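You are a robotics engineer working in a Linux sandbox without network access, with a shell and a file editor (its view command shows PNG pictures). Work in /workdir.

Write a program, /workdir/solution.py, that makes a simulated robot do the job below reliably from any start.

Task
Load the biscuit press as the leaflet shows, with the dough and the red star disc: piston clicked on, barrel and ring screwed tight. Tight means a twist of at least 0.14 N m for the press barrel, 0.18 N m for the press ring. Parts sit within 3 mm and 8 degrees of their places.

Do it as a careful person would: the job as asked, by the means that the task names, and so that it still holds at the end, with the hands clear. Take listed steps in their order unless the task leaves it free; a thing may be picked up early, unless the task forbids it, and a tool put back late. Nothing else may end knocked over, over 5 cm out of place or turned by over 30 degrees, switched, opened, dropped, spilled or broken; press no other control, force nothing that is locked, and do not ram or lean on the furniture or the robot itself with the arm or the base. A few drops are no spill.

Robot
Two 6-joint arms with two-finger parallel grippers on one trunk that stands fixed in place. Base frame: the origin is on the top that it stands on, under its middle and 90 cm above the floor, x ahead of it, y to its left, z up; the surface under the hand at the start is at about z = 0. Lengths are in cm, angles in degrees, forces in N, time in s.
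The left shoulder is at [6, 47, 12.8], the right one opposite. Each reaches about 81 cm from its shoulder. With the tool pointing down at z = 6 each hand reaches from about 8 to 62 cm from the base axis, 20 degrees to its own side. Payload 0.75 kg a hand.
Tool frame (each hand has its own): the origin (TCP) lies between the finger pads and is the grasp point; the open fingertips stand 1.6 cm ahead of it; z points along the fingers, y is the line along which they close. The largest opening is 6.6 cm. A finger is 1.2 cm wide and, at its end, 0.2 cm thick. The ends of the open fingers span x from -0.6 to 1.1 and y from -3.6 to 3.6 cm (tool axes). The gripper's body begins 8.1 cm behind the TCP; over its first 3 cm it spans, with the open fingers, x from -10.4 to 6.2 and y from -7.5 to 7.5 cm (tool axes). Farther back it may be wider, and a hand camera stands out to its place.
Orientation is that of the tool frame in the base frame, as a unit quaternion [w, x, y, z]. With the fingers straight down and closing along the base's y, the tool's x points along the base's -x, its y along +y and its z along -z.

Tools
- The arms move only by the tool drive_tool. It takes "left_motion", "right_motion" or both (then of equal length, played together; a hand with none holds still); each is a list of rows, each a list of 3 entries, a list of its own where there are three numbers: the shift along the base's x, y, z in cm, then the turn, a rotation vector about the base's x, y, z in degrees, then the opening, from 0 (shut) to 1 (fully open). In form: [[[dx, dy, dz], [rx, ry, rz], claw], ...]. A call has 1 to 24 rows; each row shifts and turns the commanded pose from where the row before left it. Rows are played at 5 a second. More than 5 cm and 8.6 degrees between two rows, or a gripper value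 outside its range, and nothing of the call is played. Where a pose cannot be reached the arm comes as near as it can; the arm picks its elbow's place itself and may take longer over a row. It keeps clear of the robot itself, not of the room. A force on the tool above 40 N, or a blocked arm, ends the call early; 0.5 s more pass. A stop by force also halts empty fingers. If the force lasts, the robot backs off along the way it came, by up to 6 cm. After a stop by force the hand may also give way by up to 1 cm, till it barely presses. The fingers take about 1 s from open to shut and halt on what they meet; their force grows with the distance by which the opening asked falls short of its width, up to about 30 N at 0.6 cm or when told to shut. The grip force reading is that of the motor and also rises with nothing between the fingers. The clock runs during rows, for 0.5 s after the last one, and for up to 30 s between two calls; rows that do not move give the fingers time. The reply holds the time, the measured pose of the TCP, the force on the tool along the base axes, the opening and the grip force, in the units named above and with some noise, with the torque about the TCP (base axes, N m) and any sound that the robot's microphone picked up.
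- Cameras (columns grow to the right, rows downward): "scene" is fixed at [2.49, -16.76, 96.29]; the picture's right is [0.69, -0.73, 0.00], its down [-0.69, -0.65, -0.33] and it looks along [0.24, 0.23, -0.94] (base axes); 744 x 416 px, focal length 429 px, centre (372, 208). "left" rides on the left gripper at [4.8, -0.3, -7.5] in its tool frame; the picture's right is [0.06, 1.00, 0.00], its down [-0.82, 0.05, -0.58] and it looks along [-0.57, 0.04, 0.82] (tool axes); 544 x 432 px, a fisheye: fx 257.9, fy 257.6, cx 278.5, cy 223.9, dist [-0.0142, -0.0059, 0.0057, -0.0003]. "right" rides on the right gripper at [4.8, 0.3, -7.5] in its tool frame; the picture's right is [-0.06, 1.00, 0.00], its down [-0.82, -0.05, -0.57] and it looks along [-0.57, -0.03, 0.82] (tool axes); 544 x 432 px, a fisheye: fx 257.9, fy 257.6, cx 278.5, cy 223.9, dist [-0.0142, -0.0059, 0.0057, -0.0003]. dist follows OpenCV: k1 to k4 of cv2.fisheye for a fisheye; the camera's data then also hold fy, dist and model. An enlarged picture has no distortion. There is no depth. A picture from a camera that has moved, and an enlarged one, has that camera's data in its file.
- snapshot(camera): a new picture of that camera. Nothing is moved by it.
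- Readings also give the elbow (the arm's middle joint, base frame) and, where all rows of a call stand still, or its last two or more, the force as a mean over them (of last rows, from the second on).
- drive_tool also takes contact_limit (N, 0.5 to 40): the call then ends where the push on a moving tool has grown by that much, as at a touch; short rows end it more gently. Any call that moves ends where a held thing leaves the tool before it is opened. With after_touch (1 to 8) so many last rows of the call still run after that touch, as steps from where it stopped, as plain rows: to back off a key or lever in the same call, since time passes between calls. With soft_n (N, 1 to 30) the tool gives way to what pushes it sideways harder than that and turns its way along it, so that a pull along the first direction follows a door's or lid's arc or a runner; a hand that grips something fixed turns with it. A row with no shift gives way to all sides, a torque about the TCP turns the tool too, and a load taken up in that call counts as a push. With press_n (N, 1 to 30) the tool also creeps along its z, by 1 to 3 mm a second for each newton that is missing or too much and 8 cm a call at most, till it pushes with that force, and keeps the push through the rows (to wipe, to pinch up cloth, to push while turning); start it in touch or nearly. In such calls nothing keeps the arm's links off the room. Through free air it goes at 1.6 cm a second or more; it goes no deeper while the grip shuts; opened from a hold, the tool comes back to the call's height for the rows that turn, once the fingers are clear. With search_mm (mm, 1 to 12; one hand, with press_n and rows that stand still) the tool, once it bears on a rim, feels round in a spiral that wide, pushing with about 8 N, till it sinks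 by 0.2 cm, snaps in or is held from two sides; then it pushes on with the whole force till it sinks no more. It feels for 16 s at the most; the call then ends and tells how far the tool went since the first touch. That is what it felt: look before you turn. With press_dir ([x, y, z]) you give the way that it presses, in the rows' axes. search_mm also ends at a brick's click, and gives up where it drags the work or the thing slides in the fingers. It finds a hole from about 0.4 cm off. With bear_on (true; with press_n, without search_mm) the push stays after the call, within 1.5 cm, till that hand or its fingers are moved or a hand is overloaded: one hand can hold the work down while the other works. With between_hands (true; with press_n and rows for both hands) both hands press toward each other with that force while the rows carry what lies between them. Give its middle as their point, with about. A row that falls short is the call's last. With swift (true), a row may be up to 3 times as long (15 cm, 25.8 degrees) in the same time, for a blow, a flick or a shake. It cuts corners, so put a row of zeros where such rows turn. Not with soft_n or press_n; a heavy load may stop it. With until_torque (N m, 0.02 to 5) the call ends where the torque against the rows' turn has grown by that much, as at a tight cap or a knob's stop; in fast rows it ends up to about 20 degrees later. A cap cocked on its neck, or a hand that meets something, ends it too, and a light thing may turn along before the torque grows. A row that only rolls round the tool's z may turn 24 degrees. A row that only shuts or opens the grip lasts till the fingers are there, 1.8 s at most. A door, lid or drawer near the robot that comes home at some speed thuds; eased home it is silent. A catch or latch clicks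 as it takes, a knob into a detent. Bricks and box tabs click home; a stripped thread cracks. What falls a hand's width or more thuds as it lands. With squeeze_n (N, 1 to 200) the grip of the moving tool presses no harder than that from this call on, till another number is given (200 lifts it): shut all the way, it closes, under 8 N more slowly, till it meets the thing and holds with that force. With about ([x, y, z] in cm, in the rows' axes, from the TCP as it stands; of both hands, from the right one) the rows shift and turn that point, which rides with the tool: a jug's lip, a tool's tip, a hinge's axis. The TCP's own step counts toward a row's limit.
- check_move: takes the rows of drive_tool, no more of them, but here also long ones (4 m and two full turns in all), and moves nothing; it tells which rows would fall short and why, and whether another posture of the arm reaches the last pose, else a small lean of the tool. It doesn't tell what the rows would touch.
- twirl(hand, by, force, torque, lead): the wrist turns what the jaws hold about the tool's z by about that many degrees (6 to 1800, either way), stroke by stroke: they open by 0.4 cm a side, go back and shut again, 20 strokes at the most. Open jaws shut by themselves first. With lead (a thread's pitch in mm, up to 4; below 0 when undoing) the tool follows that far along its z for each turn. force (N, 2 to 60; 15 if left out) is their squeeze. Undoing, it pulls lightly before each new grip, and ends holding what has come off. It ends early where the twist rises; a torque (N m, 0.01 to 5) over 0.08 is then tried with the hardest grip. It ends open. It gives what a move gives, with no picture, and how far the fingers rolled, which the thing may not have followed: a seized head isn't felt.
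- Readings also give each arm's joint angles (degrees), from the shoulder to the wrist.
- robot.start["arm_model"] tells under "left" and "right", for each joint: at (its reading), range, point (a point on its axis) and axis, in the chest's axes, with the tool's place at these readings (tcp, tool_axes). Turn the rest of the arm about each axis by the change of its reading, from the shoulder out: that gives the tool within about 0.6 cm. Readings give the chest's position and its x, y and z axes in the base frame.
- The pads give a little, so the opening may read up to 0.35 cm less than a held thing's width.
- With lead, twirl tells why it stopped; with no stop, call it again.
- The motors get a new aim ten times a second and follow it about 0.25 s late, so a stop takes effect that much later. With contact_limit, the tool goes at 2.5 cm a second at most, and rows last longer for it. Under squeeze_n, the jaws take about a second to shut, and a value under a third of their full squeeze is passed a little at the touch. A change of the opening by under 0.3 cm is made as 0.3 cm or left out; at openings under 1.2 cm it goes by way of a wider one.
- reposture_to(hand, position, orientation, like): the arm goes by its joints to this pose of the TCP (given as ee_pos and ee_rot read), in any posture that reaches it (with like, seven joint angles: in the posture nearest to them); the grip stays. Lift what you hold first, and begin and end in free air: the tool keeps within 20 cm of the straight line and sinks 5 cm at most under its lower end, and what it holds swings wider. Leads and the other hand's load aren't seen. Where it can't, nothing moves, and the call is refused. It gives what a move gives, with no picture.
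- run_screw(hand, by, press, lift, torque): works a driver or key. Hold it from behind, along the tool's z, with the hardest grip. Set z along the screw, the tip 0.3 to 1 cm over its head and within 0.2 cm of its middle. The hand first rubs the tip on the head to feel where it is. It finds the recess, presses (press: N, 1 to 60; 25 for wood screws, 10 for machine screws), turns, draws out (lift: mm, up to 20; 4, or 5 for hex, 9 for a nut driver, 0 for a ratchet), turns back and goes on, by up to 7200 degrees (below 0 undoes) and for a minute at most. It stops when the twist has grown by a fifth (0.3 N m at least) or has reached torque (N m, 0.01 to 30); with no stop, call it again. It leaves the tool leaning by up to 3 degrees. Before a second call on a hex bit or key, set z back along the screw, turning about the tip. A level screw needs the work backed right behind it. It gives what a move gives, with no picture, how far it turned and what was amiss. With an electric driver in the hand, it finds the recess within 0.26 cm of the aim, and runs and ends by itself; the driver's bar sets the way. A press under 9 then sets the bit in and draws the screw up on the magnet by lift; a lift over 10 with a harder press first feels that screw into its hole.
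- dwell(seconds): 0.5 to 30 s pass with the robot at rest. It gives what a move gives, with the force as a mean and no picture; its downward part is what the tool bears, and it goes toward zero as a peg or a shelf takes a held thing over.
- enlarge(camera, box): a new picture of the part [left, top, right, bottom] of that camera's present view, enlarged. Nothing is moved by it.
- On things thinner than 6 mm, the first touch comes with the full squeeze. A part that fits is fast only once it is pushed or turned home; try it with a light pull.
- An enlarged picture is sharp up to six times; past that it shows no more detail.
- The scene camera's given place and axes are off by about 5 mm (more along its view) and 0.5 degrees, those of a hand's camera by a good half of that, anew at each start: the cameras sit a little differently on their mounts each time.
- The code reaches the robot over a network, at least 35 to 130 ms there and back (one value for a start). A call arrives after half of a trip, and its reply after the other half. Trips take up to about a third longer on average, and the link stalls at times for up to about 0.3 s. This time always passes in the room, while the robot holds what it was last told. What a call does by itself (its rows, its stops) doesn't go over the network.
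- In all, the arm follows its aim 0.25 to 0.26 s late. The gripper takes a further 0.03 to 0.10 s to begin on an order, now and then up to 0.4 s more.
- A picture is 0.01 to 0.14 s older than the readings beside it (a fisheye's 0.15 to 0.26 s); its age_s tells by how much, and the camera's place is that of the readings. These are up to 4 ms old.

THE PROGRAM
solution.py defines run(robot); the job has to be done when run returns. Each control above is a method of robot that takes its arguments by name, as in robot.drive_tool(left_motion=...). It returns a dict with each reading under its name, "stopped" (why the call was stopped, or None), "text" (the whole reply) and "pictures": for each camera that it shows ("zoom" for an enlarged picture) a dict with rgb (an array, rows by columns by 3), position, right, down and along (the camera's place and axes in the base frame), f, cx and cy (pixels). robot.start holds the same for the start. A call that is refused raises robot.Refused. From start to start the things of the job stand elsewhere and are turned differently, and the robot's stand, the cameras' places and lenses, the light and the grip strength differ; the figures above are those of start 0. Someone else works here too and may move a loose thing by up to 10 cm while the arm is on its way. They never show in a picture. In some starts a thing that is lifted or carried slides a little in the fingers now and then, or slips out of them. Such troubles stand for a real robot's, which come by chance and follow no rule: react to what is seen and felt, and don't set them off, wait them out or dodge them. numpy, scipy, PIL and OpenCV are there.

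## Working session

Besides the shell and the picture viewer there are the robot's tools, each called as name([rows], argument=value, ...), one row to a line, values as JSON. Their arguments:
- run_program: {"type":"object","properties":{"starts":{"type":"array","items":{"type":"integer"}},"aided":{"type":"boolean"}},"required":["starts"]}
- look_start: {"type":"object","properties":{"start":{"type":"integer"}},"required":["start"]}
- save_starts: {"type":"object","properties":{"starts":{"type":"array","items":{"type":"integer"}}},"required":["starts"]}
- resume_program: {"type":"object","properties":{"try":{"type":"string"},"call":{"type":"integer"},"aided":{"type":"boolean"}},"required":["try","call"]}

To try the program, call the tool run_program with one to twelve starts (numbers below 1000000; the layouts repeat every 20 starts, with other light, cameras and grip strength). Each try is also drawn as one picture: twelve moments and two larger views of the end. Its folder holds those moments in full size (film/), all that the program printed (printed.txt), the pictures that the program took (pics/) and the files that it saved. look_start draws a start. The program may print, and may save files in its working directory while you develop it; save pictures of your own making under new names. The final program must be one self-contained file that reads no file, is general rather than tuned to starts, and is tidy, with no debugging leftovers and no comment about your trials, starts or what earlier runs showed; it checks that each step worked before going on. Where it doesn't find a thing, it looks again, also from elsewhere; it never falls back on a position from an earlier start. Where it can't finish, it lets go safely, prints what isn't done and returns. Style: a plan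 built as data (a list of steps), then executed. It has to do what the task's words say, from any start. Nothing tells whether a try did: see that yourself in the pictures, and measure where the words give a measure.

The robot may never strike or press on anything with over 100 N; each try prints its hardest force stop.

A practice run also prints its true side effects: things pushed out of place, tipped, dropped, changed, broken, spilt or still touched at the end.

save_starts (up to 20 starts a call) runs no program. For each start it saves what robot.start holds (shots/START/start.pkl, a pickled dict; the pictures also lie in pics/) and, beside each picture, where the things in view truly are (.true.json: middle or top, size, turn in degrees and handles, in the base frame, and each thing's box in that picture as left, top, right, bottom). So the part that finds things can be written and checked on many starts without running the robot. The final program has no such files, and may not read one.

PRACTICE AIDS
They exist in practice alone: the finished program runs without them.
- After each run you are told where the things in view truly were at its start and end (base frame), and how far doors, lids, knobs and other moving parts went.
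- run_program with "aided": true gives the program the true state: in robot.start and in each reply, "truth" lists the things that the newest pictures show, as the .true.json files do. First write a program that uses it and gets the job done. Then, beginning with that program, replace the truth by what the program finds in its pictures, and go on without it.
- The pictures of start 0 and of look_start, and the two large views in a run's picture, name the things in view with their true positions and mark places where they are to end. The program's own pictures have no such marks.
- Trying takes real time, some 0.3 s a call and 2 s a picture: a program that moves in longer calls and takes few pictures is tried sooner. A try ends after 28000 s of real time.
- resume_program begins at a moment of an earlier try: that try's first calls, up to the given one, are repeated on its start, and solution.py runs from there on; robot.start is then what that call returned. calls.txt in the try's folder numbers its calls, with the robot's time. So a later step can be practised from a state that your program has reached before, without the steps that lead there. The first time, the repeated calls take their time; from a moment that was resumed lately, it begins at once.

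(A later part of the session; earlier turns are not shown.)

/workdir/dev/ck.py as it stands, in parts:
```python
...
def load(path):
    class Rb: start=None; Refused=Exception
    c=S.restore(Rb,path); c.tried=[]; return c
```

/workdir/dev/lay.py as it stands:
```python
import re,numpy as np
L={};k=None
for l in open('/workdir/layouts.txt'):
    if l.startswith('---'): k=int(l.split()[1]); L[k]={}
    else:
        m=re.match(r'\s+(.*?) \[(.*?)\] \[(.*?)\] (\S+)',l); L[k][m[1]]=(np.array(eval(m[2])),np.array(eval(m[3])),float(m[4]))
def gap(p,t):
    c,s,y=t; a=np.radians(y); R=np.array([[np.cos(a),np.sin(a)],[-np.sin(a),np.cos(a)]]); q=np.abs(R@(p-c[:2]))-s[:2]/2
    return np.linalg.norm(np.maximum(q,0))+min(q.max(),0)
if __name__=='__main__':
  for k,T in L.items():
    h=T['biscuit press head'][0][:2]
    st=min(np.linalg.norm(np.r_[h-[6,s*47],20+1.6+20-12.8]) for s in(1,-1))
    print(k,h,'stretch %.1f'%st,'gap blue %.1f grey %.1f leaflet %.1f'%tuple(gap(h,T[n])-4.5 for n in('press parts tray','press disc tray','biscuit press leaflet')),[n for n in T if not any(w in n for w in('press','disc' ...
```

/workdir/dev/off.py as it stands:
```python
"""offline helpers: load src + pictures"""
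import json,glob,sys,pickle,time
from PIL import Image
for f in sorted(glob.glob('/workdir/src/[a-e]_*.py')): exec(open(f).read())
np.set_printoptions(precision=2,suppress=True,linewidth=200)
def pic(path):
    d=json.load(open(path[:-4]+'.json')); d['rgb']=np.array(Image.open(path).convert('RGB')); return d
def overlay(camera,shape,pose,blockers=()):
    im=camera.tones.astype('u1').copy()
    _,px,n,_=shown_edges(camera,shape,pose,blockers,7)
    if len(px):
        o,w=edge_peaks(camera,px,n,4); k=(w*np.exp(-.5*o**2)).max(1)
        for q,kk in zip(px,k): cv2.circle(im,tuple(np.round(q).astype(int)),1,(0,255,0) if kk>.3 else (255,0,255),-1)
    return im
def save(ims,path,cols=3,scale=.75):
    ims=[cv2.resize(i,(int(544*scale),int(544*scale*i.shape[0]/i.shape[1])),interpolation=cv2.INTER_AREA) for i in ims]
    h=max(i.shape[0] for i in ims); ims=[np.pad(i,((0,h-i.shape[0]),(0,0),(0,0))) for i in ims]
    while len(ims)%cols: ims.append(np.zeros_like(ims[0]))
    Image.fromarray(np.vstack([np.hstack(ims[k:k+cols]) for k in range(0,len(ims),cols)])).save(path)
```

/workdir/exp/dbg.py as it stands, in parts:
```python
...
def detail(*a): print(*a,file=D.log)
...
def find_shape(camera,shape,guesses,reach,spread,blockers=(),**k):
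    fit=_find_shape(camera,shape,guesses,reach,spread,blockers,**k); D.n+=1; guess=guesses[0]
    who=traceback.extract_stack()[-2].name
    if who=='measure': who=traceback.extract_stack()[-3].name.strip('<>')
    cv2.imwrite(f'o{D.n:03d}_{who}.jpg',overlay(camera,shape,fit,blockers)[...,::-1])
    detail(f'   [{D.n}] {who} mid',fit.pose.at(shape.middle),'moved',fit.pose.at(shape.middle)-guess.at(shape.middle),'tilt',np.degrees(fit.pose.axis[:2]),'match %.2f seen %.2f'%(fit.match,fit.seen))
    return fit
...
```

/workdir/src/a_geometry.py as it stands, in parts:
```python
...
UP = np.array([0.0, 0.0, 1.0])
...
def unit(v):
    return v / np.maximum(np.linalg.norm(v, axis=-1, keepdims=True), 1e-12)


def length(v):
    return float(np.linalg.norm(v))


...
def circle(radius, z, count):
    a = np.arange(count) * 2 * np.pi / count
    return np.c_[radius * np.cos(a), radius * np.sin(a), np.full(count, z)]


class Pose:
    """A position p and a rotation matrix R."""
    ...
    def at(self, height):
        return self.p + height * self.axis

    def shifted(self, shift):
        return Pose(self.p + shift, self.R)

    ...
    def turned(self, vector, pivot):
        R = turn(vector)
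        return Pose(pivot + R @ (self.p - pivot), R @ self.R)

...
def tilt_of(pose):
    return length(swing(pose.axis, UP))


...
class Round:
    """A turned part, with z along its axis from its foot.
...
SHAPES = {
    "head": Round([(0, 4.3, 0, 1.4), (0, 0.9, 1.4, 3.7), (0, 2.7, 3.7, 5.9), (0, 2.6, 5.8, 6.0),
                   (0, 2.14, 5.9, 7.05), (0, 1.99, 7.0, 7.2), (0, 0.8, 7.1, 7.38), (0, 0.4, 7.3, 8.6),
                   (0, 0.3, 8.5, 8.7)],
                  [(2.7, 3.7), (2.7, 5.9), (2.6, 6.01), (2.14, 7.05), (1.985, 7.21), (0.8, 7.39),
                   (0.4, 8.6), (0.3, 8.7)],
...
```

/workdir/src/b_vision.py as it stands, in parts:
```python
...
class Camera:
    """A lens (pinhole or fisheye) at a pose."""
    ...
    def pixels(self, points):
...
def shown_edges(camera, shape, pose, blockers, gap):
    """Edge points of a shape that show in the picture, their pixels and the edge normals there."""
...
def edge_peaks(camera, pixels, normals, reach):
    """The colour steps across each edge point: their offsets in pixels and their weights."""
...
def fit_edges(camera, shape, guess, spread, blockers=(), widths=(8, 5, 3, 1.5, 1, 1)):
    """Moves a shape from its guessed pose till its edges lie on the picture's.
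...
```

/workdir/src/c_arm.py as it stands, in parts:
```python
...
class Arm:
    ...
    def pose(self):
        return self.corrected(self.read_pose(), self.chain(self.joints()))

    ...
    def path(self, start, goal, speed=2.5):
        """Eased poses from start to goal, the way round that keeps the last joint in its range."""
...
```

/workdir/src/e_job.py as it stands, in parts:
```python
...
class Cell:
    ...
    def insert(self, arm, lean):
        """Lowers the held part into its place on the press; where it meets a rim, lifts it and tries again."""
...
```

View /tmp/m.png

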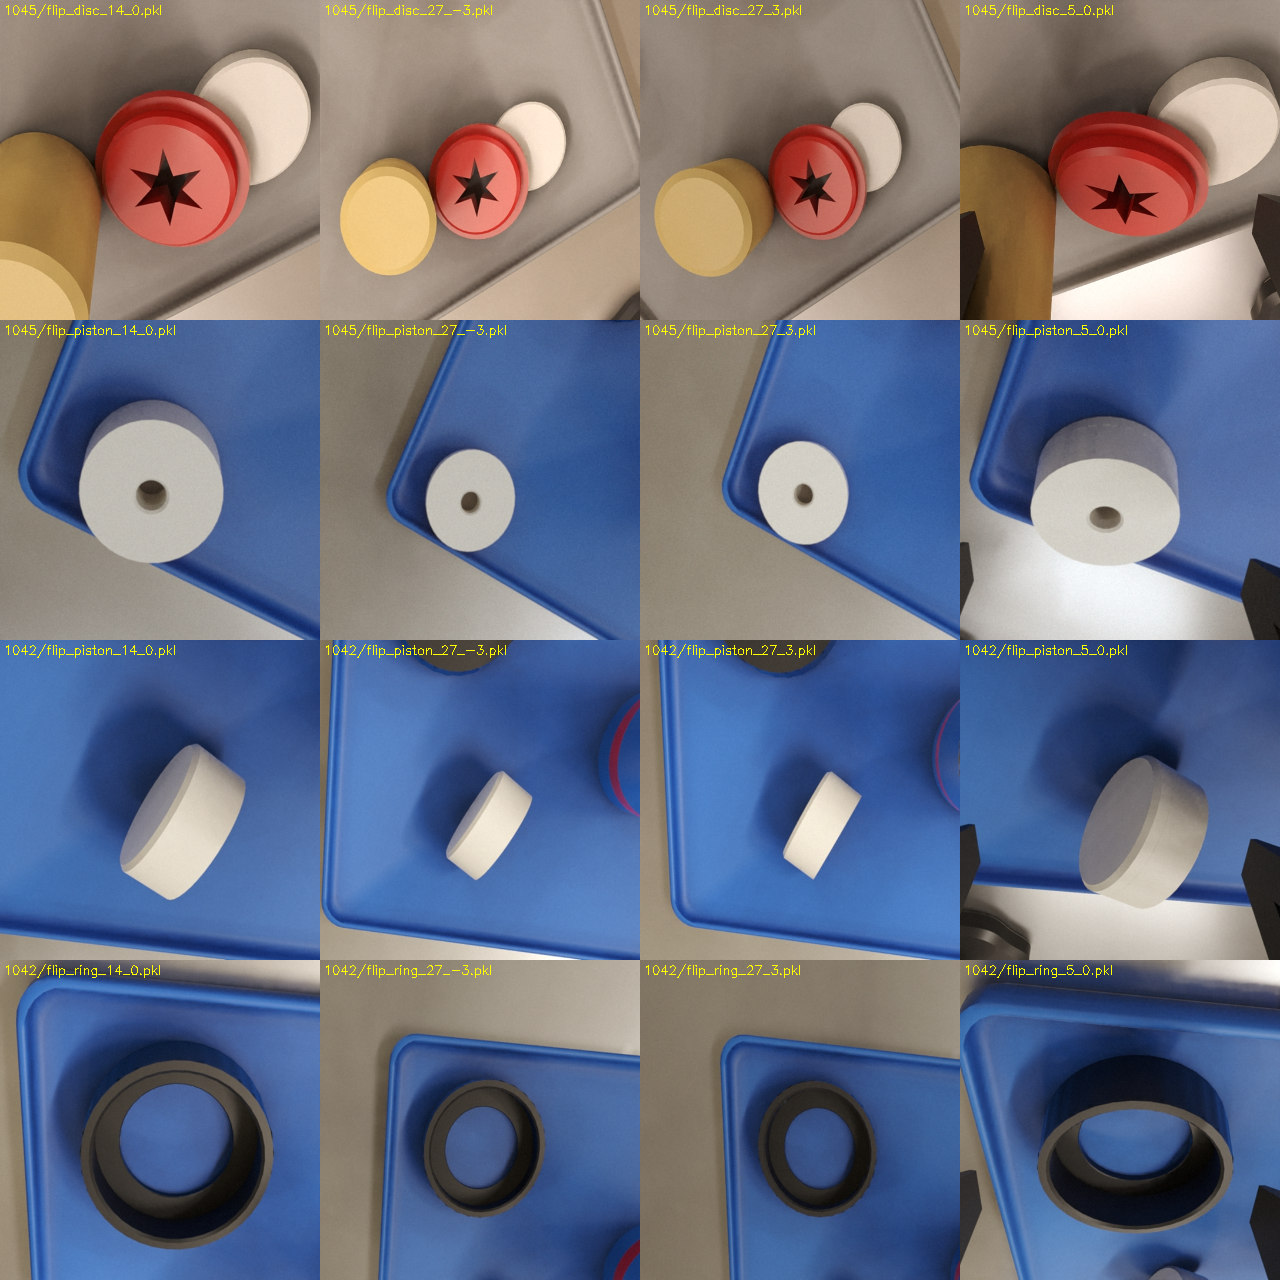

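```bash
cd /workdir && grep -l "robot's body" runs/*/printed.txt runs/*/detail.txt 2>/dev/null | sed 's/\/[a-z]*.txt//' | sort -u; cat dev/plan_test.py; cat dev/mc.py; python3 - <<'E'
exec(open('/workdir/dev/off.py').read())
U={"disc":Round([(0,2.48,0,0.4),(0,2.1,0.3,0.75),(0,1.93,0.7,1.0)],[(2.48,0.01),(2.48,0.4),(2.1,0.41),(2.1,0.75),(1.93,1.0)],[(2.48,0,0.4)]),
"ring":Round([(2.55,2.9,0,1.8),(1.8,2.9,0,0.4)],[(2.9,0.02),(2.9,1.8),(2.55,1.8),(1.805,0.01),(1.805,0.4)],[(2.9,0,1.8)]),
"piston":Round([(0,2.1,0.14,1.8),(0,1.3,0,0.2)],[(2.1,0.15),(2.1,1.8),(0.5,1.8)],[(2.1,0.14,1.8)])}
ims=[]
for f in sorted(glob.glob('runs/038_start1045/flip_*.pkl'))+sorted(glob.glob('runs/038_start1042/flip_ring*.pkl')):
    n,rgb,p,R,ff,ce,T=pickle.load(open(f,'rb'))
    cam=Camera(dict(right=R[:,0],down=R[:,1],along=R[:,2],position=p,f=ff[0],fy=ff[1],cx=ce[0]+.5,cy=ce[1]+.5,rgb=rgb))
    out=[]
    for sh in (U[n],SHAPES[n]):
        g=Pose(np.array(T['centre'])-sh.height/2*UP); mid=g.at(sh.middle)
        G=[g.shifted(s*.8*unit(mid-cam.pose.p)) for s in(0,.7,-.7)]+[g.turned(v,mid) for v in circle(16,0,6)]
        fit=find_shape(cam,sh,G,1.0,[.8,.8,.4,3,3,3]); cnt=len(shown_edges(cam,sh,fit.pose,(),5)[0])
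        out.append('m %.2f n %d ev %.0f tilt %.0f c %s'%(fit.match,cnt,cnt*(fit.match-.5),tilt_of(fit.pose),fit.pose.at(sh.height/2)))
        if sh is U[n]: ims.append(overlay(cam,sh,fit.pose))
    print(f[14:],'|'.join(out),T['centre'])
save(ims,'/tmp/m.png',4,.6)
E
```

```text
runs/038_start1042
runs/038_start1045
import sys,pickle,time,numpy as np
sys.path.insert(0,'/workdir'); sys.path.insert(0,'/workdir/dev'); import solution as S
from lay import L
S.D.log=open('/dev/null','w')
def cell(n):
    class Rb: start=pickle.load(open(f'/workdir/shots/{n}/start.pkl','rb'))
    c=S.Cell(Rb)
    for k,t in S.TN.items():
        ce,sz,_=L[n][t]; c.remember(k,S.Pose([ce[0],ce[1],ce[2]-sz[2]/2]),0.1); c.spots[k]=c.estimates[k]
    return c
def show(g,c,k): return '%s %s aside %.0f lean %d cost %.1f'%(k,g.arm.side[0],S.wrap(g.yaw-g.arm.facing(g.place.p)),g.lean,g.cost)
if __name__=='__main__':
  for n in map(int,sys.argv[1:]):
    c=cell(n); t0=time.time(); out=[]
    first=c.spots['head']
    spots = first + np.vstack([S.circle(radius, 0, 16) for radius in (0, 1.4, 2.8)])
    spot = min(spots, key=lambda spot: c.awkwardness(spot) + S.length(spot - first) / 10)
    a0,a1=c.awkwardness(first),c.awkwardness(spot)
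    if a0>a1+.7:
        g=c.plan_transfer('head',spot); gr=S.gripping(S.Pose([0,0,0]),4.3,0,g.lean).inverse()
        out.append(show(g,c,'head')+' to %s stance %.1f %.0f'%(spot[:2].round(1),*c.stance(g.arm,'head',gr,spot))); c.remember('head',S.Pose(spot),.1)
    for k in('piston','barrel','dough','disc','ring'):
        try: out.append(show(c.plan_transfer(k,c.on_press(c.shape('head').height)),c,k))
        except S.Trouble as e: out.append(str(e))
        del c.known[k]; c.fitted[k]=S.PARTS[k].seat
    print(n,first[:2],'awk %.1f %.1f'%(a0,a1),c.upright_arm().side,'%.1fs'%(time.time()-t0),' | '.join(out))
"""Monte Carlo of the planner on parts that have fallen"""
import sys; sys.path.insert(0,'/workdir/dev')
from plan_test import *
import collections
rng=np.random.default_rng(1); ORDER=['piston','barrel','dough','disc','ring']
def scene(n,k):
    c=cell(n)
    for o in ORDER[:ORDER.index(k)]: del c.known[o]; c.fitted[o]=S.PARTS[o].seat
    return c
def sample(c,k,tilt):
    sh=S.SHAPES[k]
    while True:
        s=rng.uniform(0,1); p=(1-s)*c.spots[k]+s*c.on_press(0)+np.r_[rng.normal(0,5,2),0]; a=rng.uniform(0,2*np.pi)
        ax=np.array([np.cos(a)*np.sin(np.radians(tilt)),np.sin(a)*np.sin(np.radians(tilt)),np.cos(np.radians(tilt))])
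        p[2]=0.2+sh.radius*np.sin(np.radians(tilt))+sh.height/2*ax[2]
        pose=S.Pose(p-ax*sh.height/2,S.turn(S.swing(S.UP,ax)))
        pts=np.vstack([pose.outward(S.circle(sh.radius,z,12)) for z in np.linspace(0,sh.height,6)])
        if all(s_.distance(pl.inward(pts))>0 for s_,pl in c.things([k])+[(S.MAST,S.Pose([0,0,0]))]) and p[0]>7 and p[0]<c.farthest()+7: return pose
for mode in sys.argv[2:]:
    k,what=mode.split(':'); R=collections.Counter(); costs=[]; t0=time.time()
    for i in range(int(sys.argv[1])):
        c=scene(i%20,k); pose=sample(c,k,{'lie':90,'tilt':20,'flat':0,'turn':0}[what]); c.remember(k,pose,.1)
        try:
            g=c.plan_raising(k) if what=='lie' else c.plan_turning(k) if what=='turn' else c.plan_transfer(k,c.on_press(c.shape('head').height))
            R[g.lean]+=1; costs.append(g.cost)
        except S.Trouble: R['none']+=1; print('   none',i%20,pose.at(S.SHAPES[k].height/2).round(),pose.axis.round(1),'press',c.on_press(0)[:2])
    print(mode,dict(R),'cost',np.percentile(costs,[50,90,100]).round(),'%.1fs each'%((time.time()-t0)/int(sys.argv[1])))
1045/flip_disc_14_0.pkl m 0.54 n 517 ev 21 tilt 16 c [ 22.97 -13.31   1.74]|m 0.82 n 208 ev 66 tilt 16 c [ 22.82 -13.21   0.88] [23.3, -13.2, 1.6]
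1045/flip_disc_27_-3.pkl m 0.61 n 320 ev 34 tilt 12 c [ 23.04 -13.23   1.74]|m 0.70 n 124 ev 25 tilt 2 c [ 22.9  -13.19   0.66] [23.3, -13.2, 1.6]
1045/flip_disc_27_3.pkl m 0.56 n 327 ev 21 tilt 11 c [ 22.99 -13.19   1.75]|m 0.83 n 137 ev 45 tilt 16 c [ 22.81 -13.19   0.9 ] [23.3, -13.2, 1.6]
1045/flip_disc_5_0.pkl m 0.47 n 455 ev -13 tilt 15 c [ 22.98 -13.29   1.53]|m 0.48 n 210 ev -4 tilt 17 c [ 22.9  -13.12   0.46] [23.3, -13.2, 1.6]
1045/flip_piston_14_0.pkl m 0.83 n 248 ev 81 tilt 0 c [20.58 19.02  1.51]|m 0.93 n 211 ev 90 tilt 0 c [20.58 19.02  1.64] [21.2, 18.6, 1.3]
1045/flip_piston_27_-3.pkl m 0.83 n 129 ev 42 tilt 1 c [20.86 18.68  1.89]|m 0.93 n 110 ev 47 tilt 1 c [20.85 18.68  2.01] [21.2, 18.6, 1.3]
1045/flip_piston_27_3.pkl m 0.80 n 129 ev 38 tilt 1 c [20.73 19.01  1.8 ]|m 0.91 n 108 ev 44 tilt 1 c [20.73 19.02  1.93] [21.2, 18.6, 1.3]
1045/flip_piston_5_0.pkl m 0.83 n 263 ev 86 tilt 0 c [20.51 19.01  1.34]|m 0.88 n 228 ev 88 tilt 0 c [20.51 19.01  1.47] [21.2, 18.6, 1.3]
1042/flip_ring_14_0.pkl m 0.67 n 528 ev 90 tilt 1 c [16.94 18.85  1.27]|m 0.52 n 394 ev 9 tilt 0 c [16.94 18.85  1.32] [16.4, 18.9, 1.3]
1042/flip_ring_27_-3.pkl m 0.79 n 352 ev 102 tilt 1 c [16.87 18.83  1.31]|m 0.59 n 246 ev 22 tilt 3 c [16.91 18.83  0.02] [16.4, 18.9, 1.3]
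1042/flip_ring_27_3.pkl m 0.74 n 339 ev 80 tilt 1 c [16.74 18.82  1.25]|m 0.58 n 224 ev 17 tilt 3 c [16.73 18.78 -0.25] [16.4, 18.9, 1.3]
1042/flip_ring_5_0.pkl m 0.54 n 510 ev 19 tilt 2 c [16.93 18.8   1.26]|m 0.52 n 412 ev 10 tilt 0 c [16.91 18.85  1.33] [16.4, 18.9, 1.3]
```

View /tmp/m.png

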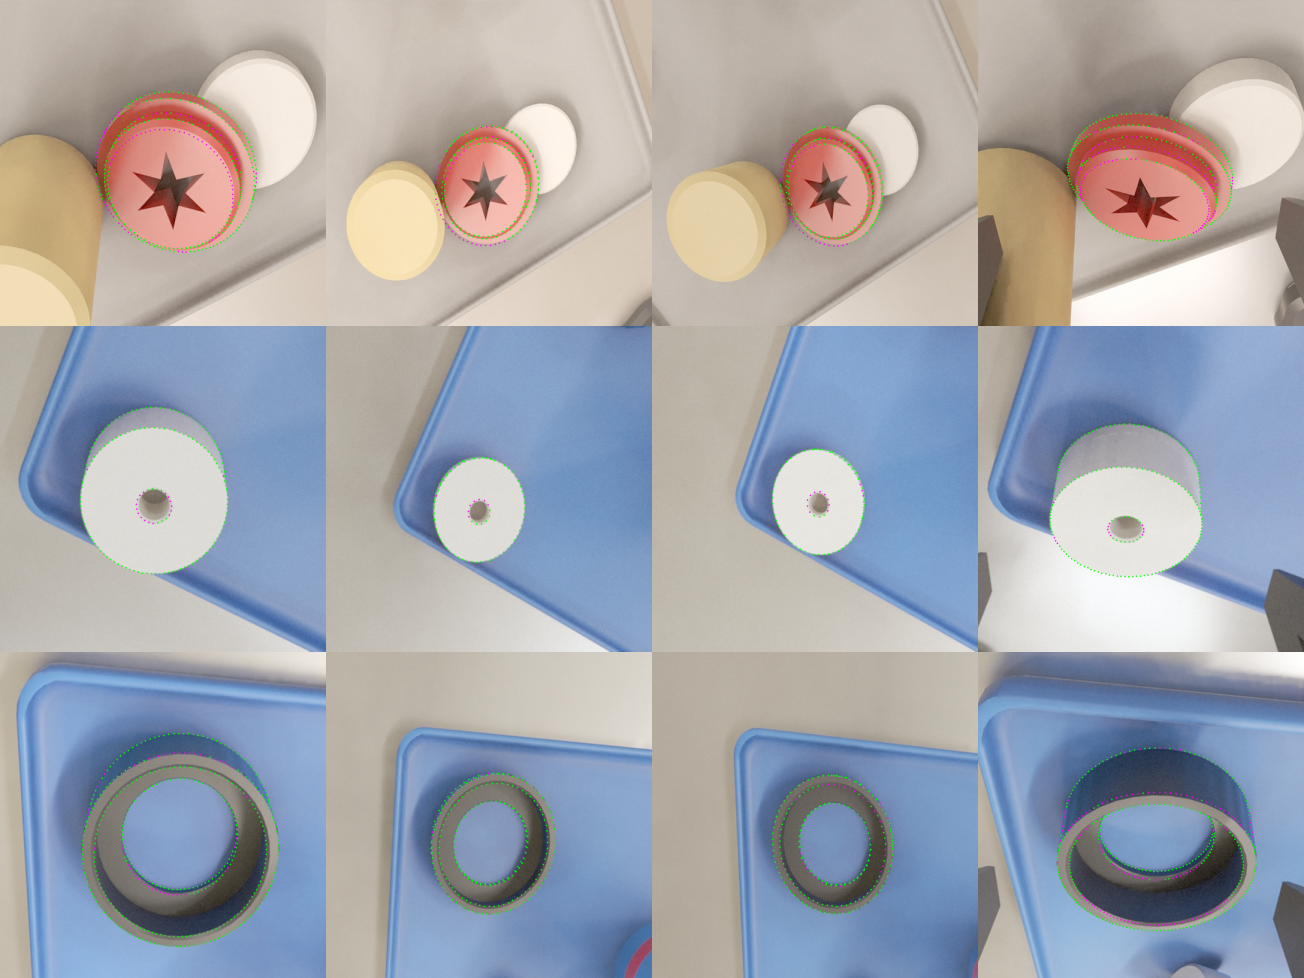

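```bash
cd /workdir && ls runs/036_start1030/pics | head -12; ls -d runs/03[3-8]* | wc -l; cat dev/lay.py | head -20; cat > dev/upt.py <<'E'
exec(open('/workdir/dev/off.py').read())
def flips():
    for f in sorted(glob.glob('/workdir/runs/03[89]_start*/flip_*.pkl')):
        n,rgb,p,R,ff,ce,T=pickle.load(open(f,'rb'))
        if T['tilt']<150: continue
        yield n,f[18:],Camera(dict(right=R[:,0],down=R[:,1],along=R[:,2],position=p,f=ff[0],fy=ff[1],cx=ce[0]+.5,cy=ce[1]+.5,rgb=rgb)),np.array(T['centre'])
def fitit(cam,sh,c,reach=1.0):
    g=Pose(c-sh.height/2*UP); mid=g.at(sh.middle)
    G=[g.shifted(s*.8*unit(mid-cam.pose.p)) for s in(0,.7,-.7)]+[g.turned(v,mid) for v in circle(16,0,6)]
    return find_shape(cam,sh,G,reach,[.8,.8,.4,3,3,3])
def ringmatch(cam,sh,pose,r,z):
    _,px,n,_=shown_edges(cam,Round(sh.solids,[(r,z)],[]),pose,(),4)
    if len(px)<5: return 0
    o,w=edge_peaks(cam,px,n,4); return (w*np.exp(-.5*o**2)).max(1).mean()
E
python3 - <<'E'
exec(open('/workdir/dev/upt.py').read())
U={"disc":Round([(0,2.48,0,0.4),(0,2.0,0.3,0.7)],[(2.48,0.01),(2.48,0.4),(2.1,0.41)],[(2.48,0,0.4)]),
"ring":Round([(2.62,2.9,0,1.8),(1.8,2.9,0,0.4)],[(2.9,0.02),(2.9,1.8),(1.805,0.01),(1.805,0.4)],[(2.9,0,1.8)]),
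"piston":Round([(0,2.1,0.14,1.7),(0,1.3,0,0.2)],[(2.1,0.15),(2.1,1.8)],[(2.1,0.14,1.8)])}
grid={'disc':(np.arange(1.8,2.3,.04),np.arange(.36,1.15,.06)),'ring':(np.arange(2.4,2.75,.03),np.arange(1.5,1.9,.06)),'piston':(np.arange(.3,.6,.025),np.arange(1.71,1.9,.045))}
acc={}
for n,tag,cam,c in flips():
    fit=fitit(cam,U[n],c); print(tag,'%.2f'%fit.match,fit.pose.p,tilt_of(fit.pose))
    acc.setdefault(n,[]).append([[ringmatch(cam,U[n],fit.pose,r,z) for r in grid[n][0]] for z in grid[n][1]])
for n in acc:
    print(n,grid[n][0]); 
    for z,row in zip(grid[n][1],np.mean(acc[n],0)): print('%.2f'%z,row)
E
```

```text
000_left.json
000_left.png
000_right.json
000_right.png
000_scene.json
000_scene.png
003_zoom.json
003_zoom.png
007_zoom.json
007_zoom.png
008_scene.json
008_scene.png
46
import re,numpy as np
L={};k=None
for l in open('/workdir/layouts.txt'):
    if l.startswith('---'): k=int(l.split()[1]); L[k]={}
    else:
        m=re.match(r'\s+(.*?) \[(.*?)\] \[(.*?)\] (\S+)',l); L[k][m[1]]=(np.array(eval(m[2])),np.array(eval(m[3])),float(m[4]))
def gap(p,t):
    c,s,y=t; a=np.radians(y); R=np.array([[np.cos(a),np.sin(a)],[-np.sin(a),np.cos(a)]]); q=np.abs(R@(p-c[:2]))-s[:2]/2
    return np.linalg.norm(np.maximum(q,0))+min(q.max(),0)
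if __name__=='__main__':
  for k,T in L.items():
    h=T['biscuit press head'][0][:2]
    st=min(np.linalg.norm(np.r_[h-[6,s*47],20+1.6+20-12.8]) for s in(1,-1))
    print(k,h,'stretch %.1f'%st,'gap blue %.1f grey %.1f leaflet %.1f'%tuple(gap(h,T[n])-4.5 for n in('press parts tray','press disc tray','biscuit press leaflet')),[n for n in T if not any(w in n for w in('press','disc','dough'))])
start1042/flip_ring_14_0.pkl 0.73 [16.94 18.85  0.42] 0.26142382996583263
start1042/flip_ring_27_-3.pkl 0.78 [16.88 18.83  0.41] 0.45698357778207743
start1042/flip_ring_27_3.pkl 0.78 [16.74 18.82  0.36] 0.415290609735217
start1042/flip_ring_5_0.pkl 0.72 [16.91 18.84  0.43] 0.3308340126119699
start1045/flip_disc_14_0.pkl 0.64 [ 22.84 -13.23   1.01] 16.159201289986623
start1045/flip_disc_27_-3.pkl 0.64 [ 22.93 -13.2    0.96] 1.4109424769763839
start1045/flip_disc_27_3.pkl 0.68 [ 22.84 -13.19   0.99] 15.03263578637534
start1045/flip_disc_5_0.pkl 0.53 [ 22.83 -13.3    1.03] 16.09727406218015
start1045/flip_piston_14_0.pkl 0.93 [20.59 19.01  0.6 ] 0.435113131906163
start1045/flip_piston_27_-3.pkl 0.94 [20.87 18.67  0.99] 1.4276608896853165
start1045/flip_piston_27_3.pkl 0.91 [20.73 19.    0.91] 1.1145163273589953
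start1045/flip_piston_5_0.pkl 0.88 [20.52 19.01  0.44] 0.4222873682039426
ring [2.4  2.43 2.46 2.49 2.52 2.55 2.58 2.61 2.64 2.67 2.7  2.73]
1.50 [0.22 0.19 0.19 0.23 0.24 0.32 0.4  0.39 0.   0.   0.   0.  ]
1.56 [0.19 0.2  0.19 0.2  0.26 0.37 0.45 0.39 0.   0.   0.   0.  ]
1.62 [0.18 0.16 0.18 0.2  0.23 0.44 0.51 0.43 0.   0.   0.   0.  ]
1.68 [0.17 0.17 0.16 0.15 0.22 0.62 0.64 0.34 0.   0.   0.   0.  ]
1.74 [0.16 0.16 0.17 0.19 0.35 0.68 0.47 0.18 0.   0.   0.   0.  ]
1.80 [0.19 0.22 0.21 0.22 0.39 0.5  0.35 0.22 0.72 0.6  0.16 0.04]
1.86 [0.2  0.17 0.18 0.26 0.39 0.45 0.34 0.34 0.64 0.51 0.13 0.04]
disc [1.8  1.84 1.88 1.92 1.96 2.   2.04 2.08 2.12 2.16 2.2  2.24 2.28]
0.36 [0. 0. 0. 0. 0. 0. 0. 0. 0. 0. 0. 0. 0.]
0.42 [0.   0.   0.   0.   0.   0.28 0.24 0.29 0.5  0.36 0.36 0.31 0.21]
0.48 [0.   0.   0.   0.   0.   0.28 0.26 0.27 0.4  0.44 0.37 0.28 0.22]
0.54 [0.   0.   0.   0.   0.   0.28 0.27 0.28 0.36 0.42 0.37 0.26 0.24]
0.60 [0.   0.   0.   0.   0.   0.28 0.26 0.3  0.35 0.42 0.35 0.26 0.21]
0.66 [0.   0.   0.   0.   0.   0.2  0.26 0.34 0.36 0.4  0.37 0.25 0.2 ]
0.72 [0.11 0.16 0.17 0.16 0.18 0.19 0.24 0.42 0.39 0.43 0.34 0.22 0.21]
0.78 [0.1  0.11 0.19 0.18 0.18 0.16 0.26 0.42 0.48 0.43 0.29 0.2  0.2 ]
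0.84 [0.13 0.09 0.15 0.23 0.2  0.19 0.25 0.31 0.67 0.4  0.23 0.22 0.23]
0.90 [0.09 0.1  0.13 0.24 0.27 0.26 0.27 0.31 0.59 0.45 0.27 0.21 0.2 ]
0.96 [0.08 0.08 0.08 0.2  0.41 0.36 0.27 0.43 0.42 0.34 0.26 0.22 0.21]
1.02 [0.09 0.08 0.07 0.16 0.53 0.49 0.31 0.31 0.32 0.3  0.27 0.21 0.2 ]
1.08 [0.09 0.1  0.16 0.3  0.41 0.41 0.32 0.31 0.29 0.27 0.26 0.22 0.18]
1.14 [0.14 0.13 0.17 0.29 0.32 0.36 0.33 0.29 0.3  0.26 0.26 0.2  0.19]
piston [0.3  0.33 0.35 0.38 0.4  0.43 0.45 0.48 0.5  0.53 0.55 0.58]
1.71 [0.24 0.24 0.2  0.14 0.29 0.74 0.79 0.26 0.1  0.17 0.19 0.12]
1.75 [0.23 0.23 0.2  0.16 0.35 0.71 0.68 0.28 0.12 0.22 0.24 0.12]
1.80 [0.21 0.23 0.24 0.22 0.38 0.61 0.51 0.27 0.23 0.37 0.21 0.05]
1.84 [0.26 0.26 0.22 0.21 0.38 0.55 0.47 0.3  0.31 0.31 0.18 0.06]
1.89 [0.27 0.21 0.21 0.23 0.36 0.55 0.47 0.3  0.29 0.24 0.14 0.08]<string>:52: RuntimeWarning: Mean of empty slice.
numpy/_core/_methods.py:144: RuntimeWarning: invalid value encountered in scalar divide
  ret = ret.dtype.type(ret / rcount)
```

```bash
cd /workdir && cat >> dev/upt.py <<'E'
sys.path.insert(0,'/workdir/dev'); from lay import L
TN={'piston':'press piston','ring':'press ring','disc':'star disc'}
def uprights(pattern,first=14):
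    for d in sorted(glob.glob(pattern)):
        k=int(d.split('start')[-1])%20
        for f in sorted(glob.glob(d+'/pics/*_zoom.png'))[:first]:
            j=json.load(open(f[:-4]+'.json')); j['rgb']=np.zeros((544,544,3),'u1'); cam=Camera(j)
            for n,t in TN.items():
                c=L[k][t][0]
                if length(cam.pixels(c)-272)<90 and cam.pose.p[2]>20: yield n,f[18:],Camera(pic(f)),c
U={"disc":Round([(0,2.48,0,0.4),(0,2.13,0.3,0.85),(0,1.97,0.8,1.0)],[(2.13,0.85),(1.97,1.0),(2.13,0.41),(2.48,0.4),(2.48,0.01)],[(2.48,0,0.4)]),
"ring":Round([(2.56,2.9,0,1.7),(2.65,2.9,1.6,1.8),(1.8,2.9,0,0.4)],[(2.65,1.8),(2.9,0.02),(2.9,1.8),(1.805,0.01),(1.805,0.4)],[(2.9,0,1.8)]),
"piston":Round([(0.44,2.1,0.14,1.8),(0,1.3,0,0.2)],[(0.44,1.8),(2.1,0.15),(2.1,1.8)],[(2.1,0.14,1.8)])}
def telltale(cam,sh,pose):
    return fit_edges(cam,Round(sh.solids,sh.rings[:1],[]),pose,[0.03]*3+[0.3]*3,(),(1.5,1)).match
E
python3 - <<'E' 2>/dev/null
exec(open('/workdir/dev/upt.py').read())
import itertools
R={}
for kind,src in(('UP',flips()),('ok',uprights('/workdir/runs/036_start*'))):
  for n,tag,cam,c in src:
    a,b=fitit(cam,U[n],c,1.5),fitit(cam,SHAPES[n],c,1.5)
    R.setdefault(n,[]).append('%s %s  upturned m %.2f tell %.2f tilt %.0f | upright m %.2f'%(kind,tag,a.match,telltale(cam,U[n],a.pose),tilt_of(a.pose),b.match))
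for n in R: print(n); print('\n'.join(R[n]))
E
```

```text
ring
UP start1042/flip_ring_14_0.pkl  upturned m 0.74 tell 0.83 tilt 0 | upright m 0.52
UP start1042/flip_ring_27_-3.pkl  upturned m 0.83 tell 0.94 tilt 0 | upright m 0.59
UP start1042/flip_ring_27_3.pkl  upturned m 0.77 tell 0.76 tilt 1 | upright m 0.58
UP start1042/flip_ring_5_0.pkl  upturned m 0.75 tell 0.86 tilt 0 | upright m 0.52
ok start1028/pics/015_zoom.png  upturned m 0.42 tell 0.02 tilt 2 | upright m 0.74
ok start1032/pics/013_zoom.png  upturned m 0.46 tell 0.26 tilt 3 | upright m 0.83
ok start1033/pics/015_zoom.png  upturned m 0.45 tell 0.22 tilt 3 | upright m 0.77
ok start1035/pics/018_zoom.png  upturned m 0.44 tell 0.45 tilt 15 | upright m 0.71
ok start1038/pics/014_zoom.png  upturned m 0.44 tell 0.24 tilt 5 | upright m 0.74
ok start1041/pics/016_zoom.png  upturned m 0.47 tell 0.20 tilt 4 | upright m 0.80
disc
UP start1045/flip_disc_14_0.pkl  upturned m 0.81 tell 0.90 tilt 16 | upright m 0.82
UP start1045/flip_disc_27_-3.pkl  upturned m 0.78 tell 0.86 tilt 16 | upright m 0.70
UP start1045/flip_disc_27_3.pkl  upturned m 0.83 tell 0.88 tilt 16 | upright m 0.83
UP start1045/flip_disc_5_0.pkl  upturned m 0.80 tell 0.87 tilt 16 | upright m 0.47
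ok start1028/pics/027_zoom.png  upturned m 0.38 tell 0.01 tilt 0 | upright m 0.94
ok start1030/pics/024_zoom.png  upturned m 0.38 tell 0.04 tilt 2 | upright m 0.86
ok start1032/pics/023_zoom.png  upturned m 0.12 tell 0.12 tilt 1 | upright m 0.17
ok start1033/pics/023_zoom.png  upturned m 0.35 tell 0.02 tilt 2 | upright m 0.80
ok start1034/pics/028_zoom.png  upturned m 0.36 tell 0.04 tilt 3 | upright m 0.80
ok start1036/pics/028_zoom.png  upturned m 0.39 tell 0.01 tilt 2 | upright m 0.94
ok start1038/pics/025_zoom.png  upturned m 0.39 tell 0.02 tilt 1 | upright m 0.92
ok start1043/pics/022_zoom.png  upturned m 0.37 tell 0.08 tilt 3 | upright m 0.78
piston
UP start1045/flip_piston_14_0.pkl  upturned m 0.87 tell 0.95 tilt 1 | upright m 0.93
UP start1045/flip_piston_27_-3.pkl  upturned m 0.92 tell 0.88 tilt 1 | upright m 0.93
UP start1045/flip_piston_27_3.pkl  upturned m 0.90 tell 0.88 tilt 1 | upright m 0.91
UP start1045/flip_piston_5_0.pkl  upturned m 0.80 tell 0.94 tilt 0 | upright m 0.88
ok start1028/pics/016_zoom.png  upturned m 0.78 tell 0.01 tilt 2 | upright m 0.87
ok start1030/pics/017_zoom.png  upturned m 0.84 tell 0.00 tilt 3 | upright m 0.95
ok start1030/pics/038_zoom.png  upturned m 0.83 tell 0.00 tilt 3 | upright m 0.95
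ok start1031/pics/032_zoom.png  upturned m 0.83 tell 0.00 tilt 3 | upright m 0.94
ok start1032/pics/014_zoom.png  upturned m 0.85 tell 0.01 tilt 2 | upright m 0.96
ok start1032/pics/031_zoom.png  upturned m 0.84 tell 0.01 tilt 2 | upright m 0.95
ok start1033/pics/016_zoom.png  upturned m 0.83 tell 0.00 tilt 2 | upright m 0.94
ok start1033/pics/120_zoom.png  upturned m 0.82 tell 0.00 tilt 1 | upright m 0.92
ok start1035/pics/019_zoom.png  upturned m 0.84 tell 0.00 tilt 2 | upright m 0.95
ok start1038/pics/015_zoom.png  upturned m 0.82 tell 0.00 tilt 2 | upright m 0.93
ok start1038/pics/032_zoom.png  upturned m 0.80 tell 0.00 tilt 4 | upright m 0.90
ok start1039/pics/016_zoom.png  upturned m 0.85 tell 0.02 tilt 2 | upright m 0.97
ok start1039/pics/036_zoom.png  upturned m 0.84 tell 0.02 tilt 2 | upright m 0.96
ok start1041/pics/017_zoom.png  upturned m 0.82 tell 0.01 tilt 2 | upright m 0.95
ok start1041/pics/095_zoom.png  upturned m 0.84 tell 0.00 tilt 1 | upright m 0.96
ok start1043/pics/015_zoom.png  upturned m 0.84 tell 0.01 tilt 2 | upright m 0.96
ok start1043/pics/042_zoom.png  upturned m 0.85 tell 0.00 tilt 2 | upright m 0.95
```

```bash
cd /workdir && python3 - <<'E'
import re,glob,numpy as np
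rows=[]
for f in glob.glob('runs/03[5-8]_start*/detail.txt'):
    for l in open(f):
        m=re.search(r'confirm mid \[(.*?)\] moved \[(.*?)\] tilt \[(.*?)\] match (\S+) seen (\S+)',l)
        if m:
            mid,mv=[np.array(m[k].split(),float) for k in(1,2)]; ma,se=float(m[4]),float(m[5])
            if ma-.15*np.linalg.norm(mv)>.53 and se>.7: rows.append((np.linalg.norm(mv[:2]),mid.round(1).tolist(),mv.tolist(),ma,f[5:18]))
rows.sort(reverse=True); print(len(rows))
for r in rows[:22]: print('%.2f'%r[0],*r[1:])
E
cat dev/ed.py
```

```text
234
1.46 [32.6, -17.7, 5.6] [0.25, -1.44, -1.15] 0.81 035_start1020
1.36 [30.2, -9.3, 7.6] [-0.49, 1.27, 0.73] 0.8 036_start1035
1.11 [33.5, 20.7, 8.5] [-0.27, -1.08, 1.38] 0.82 035_start1037
1.11 [35.4, -24.2, 5.6] [0.16, -1.1, 0.1] 0.82 037_start1048
1.10 [46.1, 25.9, 2.1] [-0.58, 0.94, 0.12] 0.72 037_start1042
1.01 [21.9, 9.5, 1.8] [-0.18, 0.99, 0.69] 0.94 036_start1036
0.93 [28.0, -14.4, 5.6] [0.24, -0.9, -0.67] 0.8 036_start1043
0.79 [28.1, -14.5, 5.5] [0.16, -0.77, -0.62] 0.76 035_start1023
0.72 [26.7, 1.1, 7.2] [-0.21, 0.69, 0.31] 0.78 035_start1029
0.71 [31.0, -8.3, 5.6] [-0.17, 0.69, 0.55] 0.81 036_start1039
0.71 [35.3, -24.3, 5.8] [0.09, -0.7, 0.27] 0.83 036_start1028
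0.68 [37.0, -24.4, 5.7] [-0.66, -0.15, 0.17] 0.77 036_start1035
0.61 [22.5, 19.2, 1.5] [-0.2, 0.58, -0.1] 0.68 036_start1036
0.61 [30.6, 25.0, 6.8] [-0.58, 0.18, -0.15] 0.68 037_start1045
0.60 [28.7, 22.0, 7.1] [-0.31, 0.51, 0.09] 0.68 036_start1033
0.59 [24.8, 21.2, 7.4] [-0.06, 0.59, 0.13] 0.8 035_start1024
0.59 [24.8, 21.4, 7.4] [-0.01, 0.59, 0.18] 0.81 037_start1044
0.54 [30.6, 24.9, 6.8] [-0.53, 0.08, -0.17] 0.78 035_start1025
0.52 [30.0, -19.1, 5.5] [0.1, -0.51, -0.46] 0.79 036_start1030
0.51 [22.9, 16.9, 1.6] [0.25, -0.45, -0.09] 0.74 036_start1038
0.51 [21.8, -7.1, 6.3] [0.12, -0.5, -0.34] 0.69 036_start1032
0.51 [25.1, 13.3, 1.6] [-0.28, 0.43, 0.48] 0.94 036_start1033
def edit(path,*pairs):
    s=open(path).read()
    for a,b in pairs:
        assert s.count(a)==1,(s.count(a),a)
        s=s.replace(a,b)
    open(path,'w').write(s)
```

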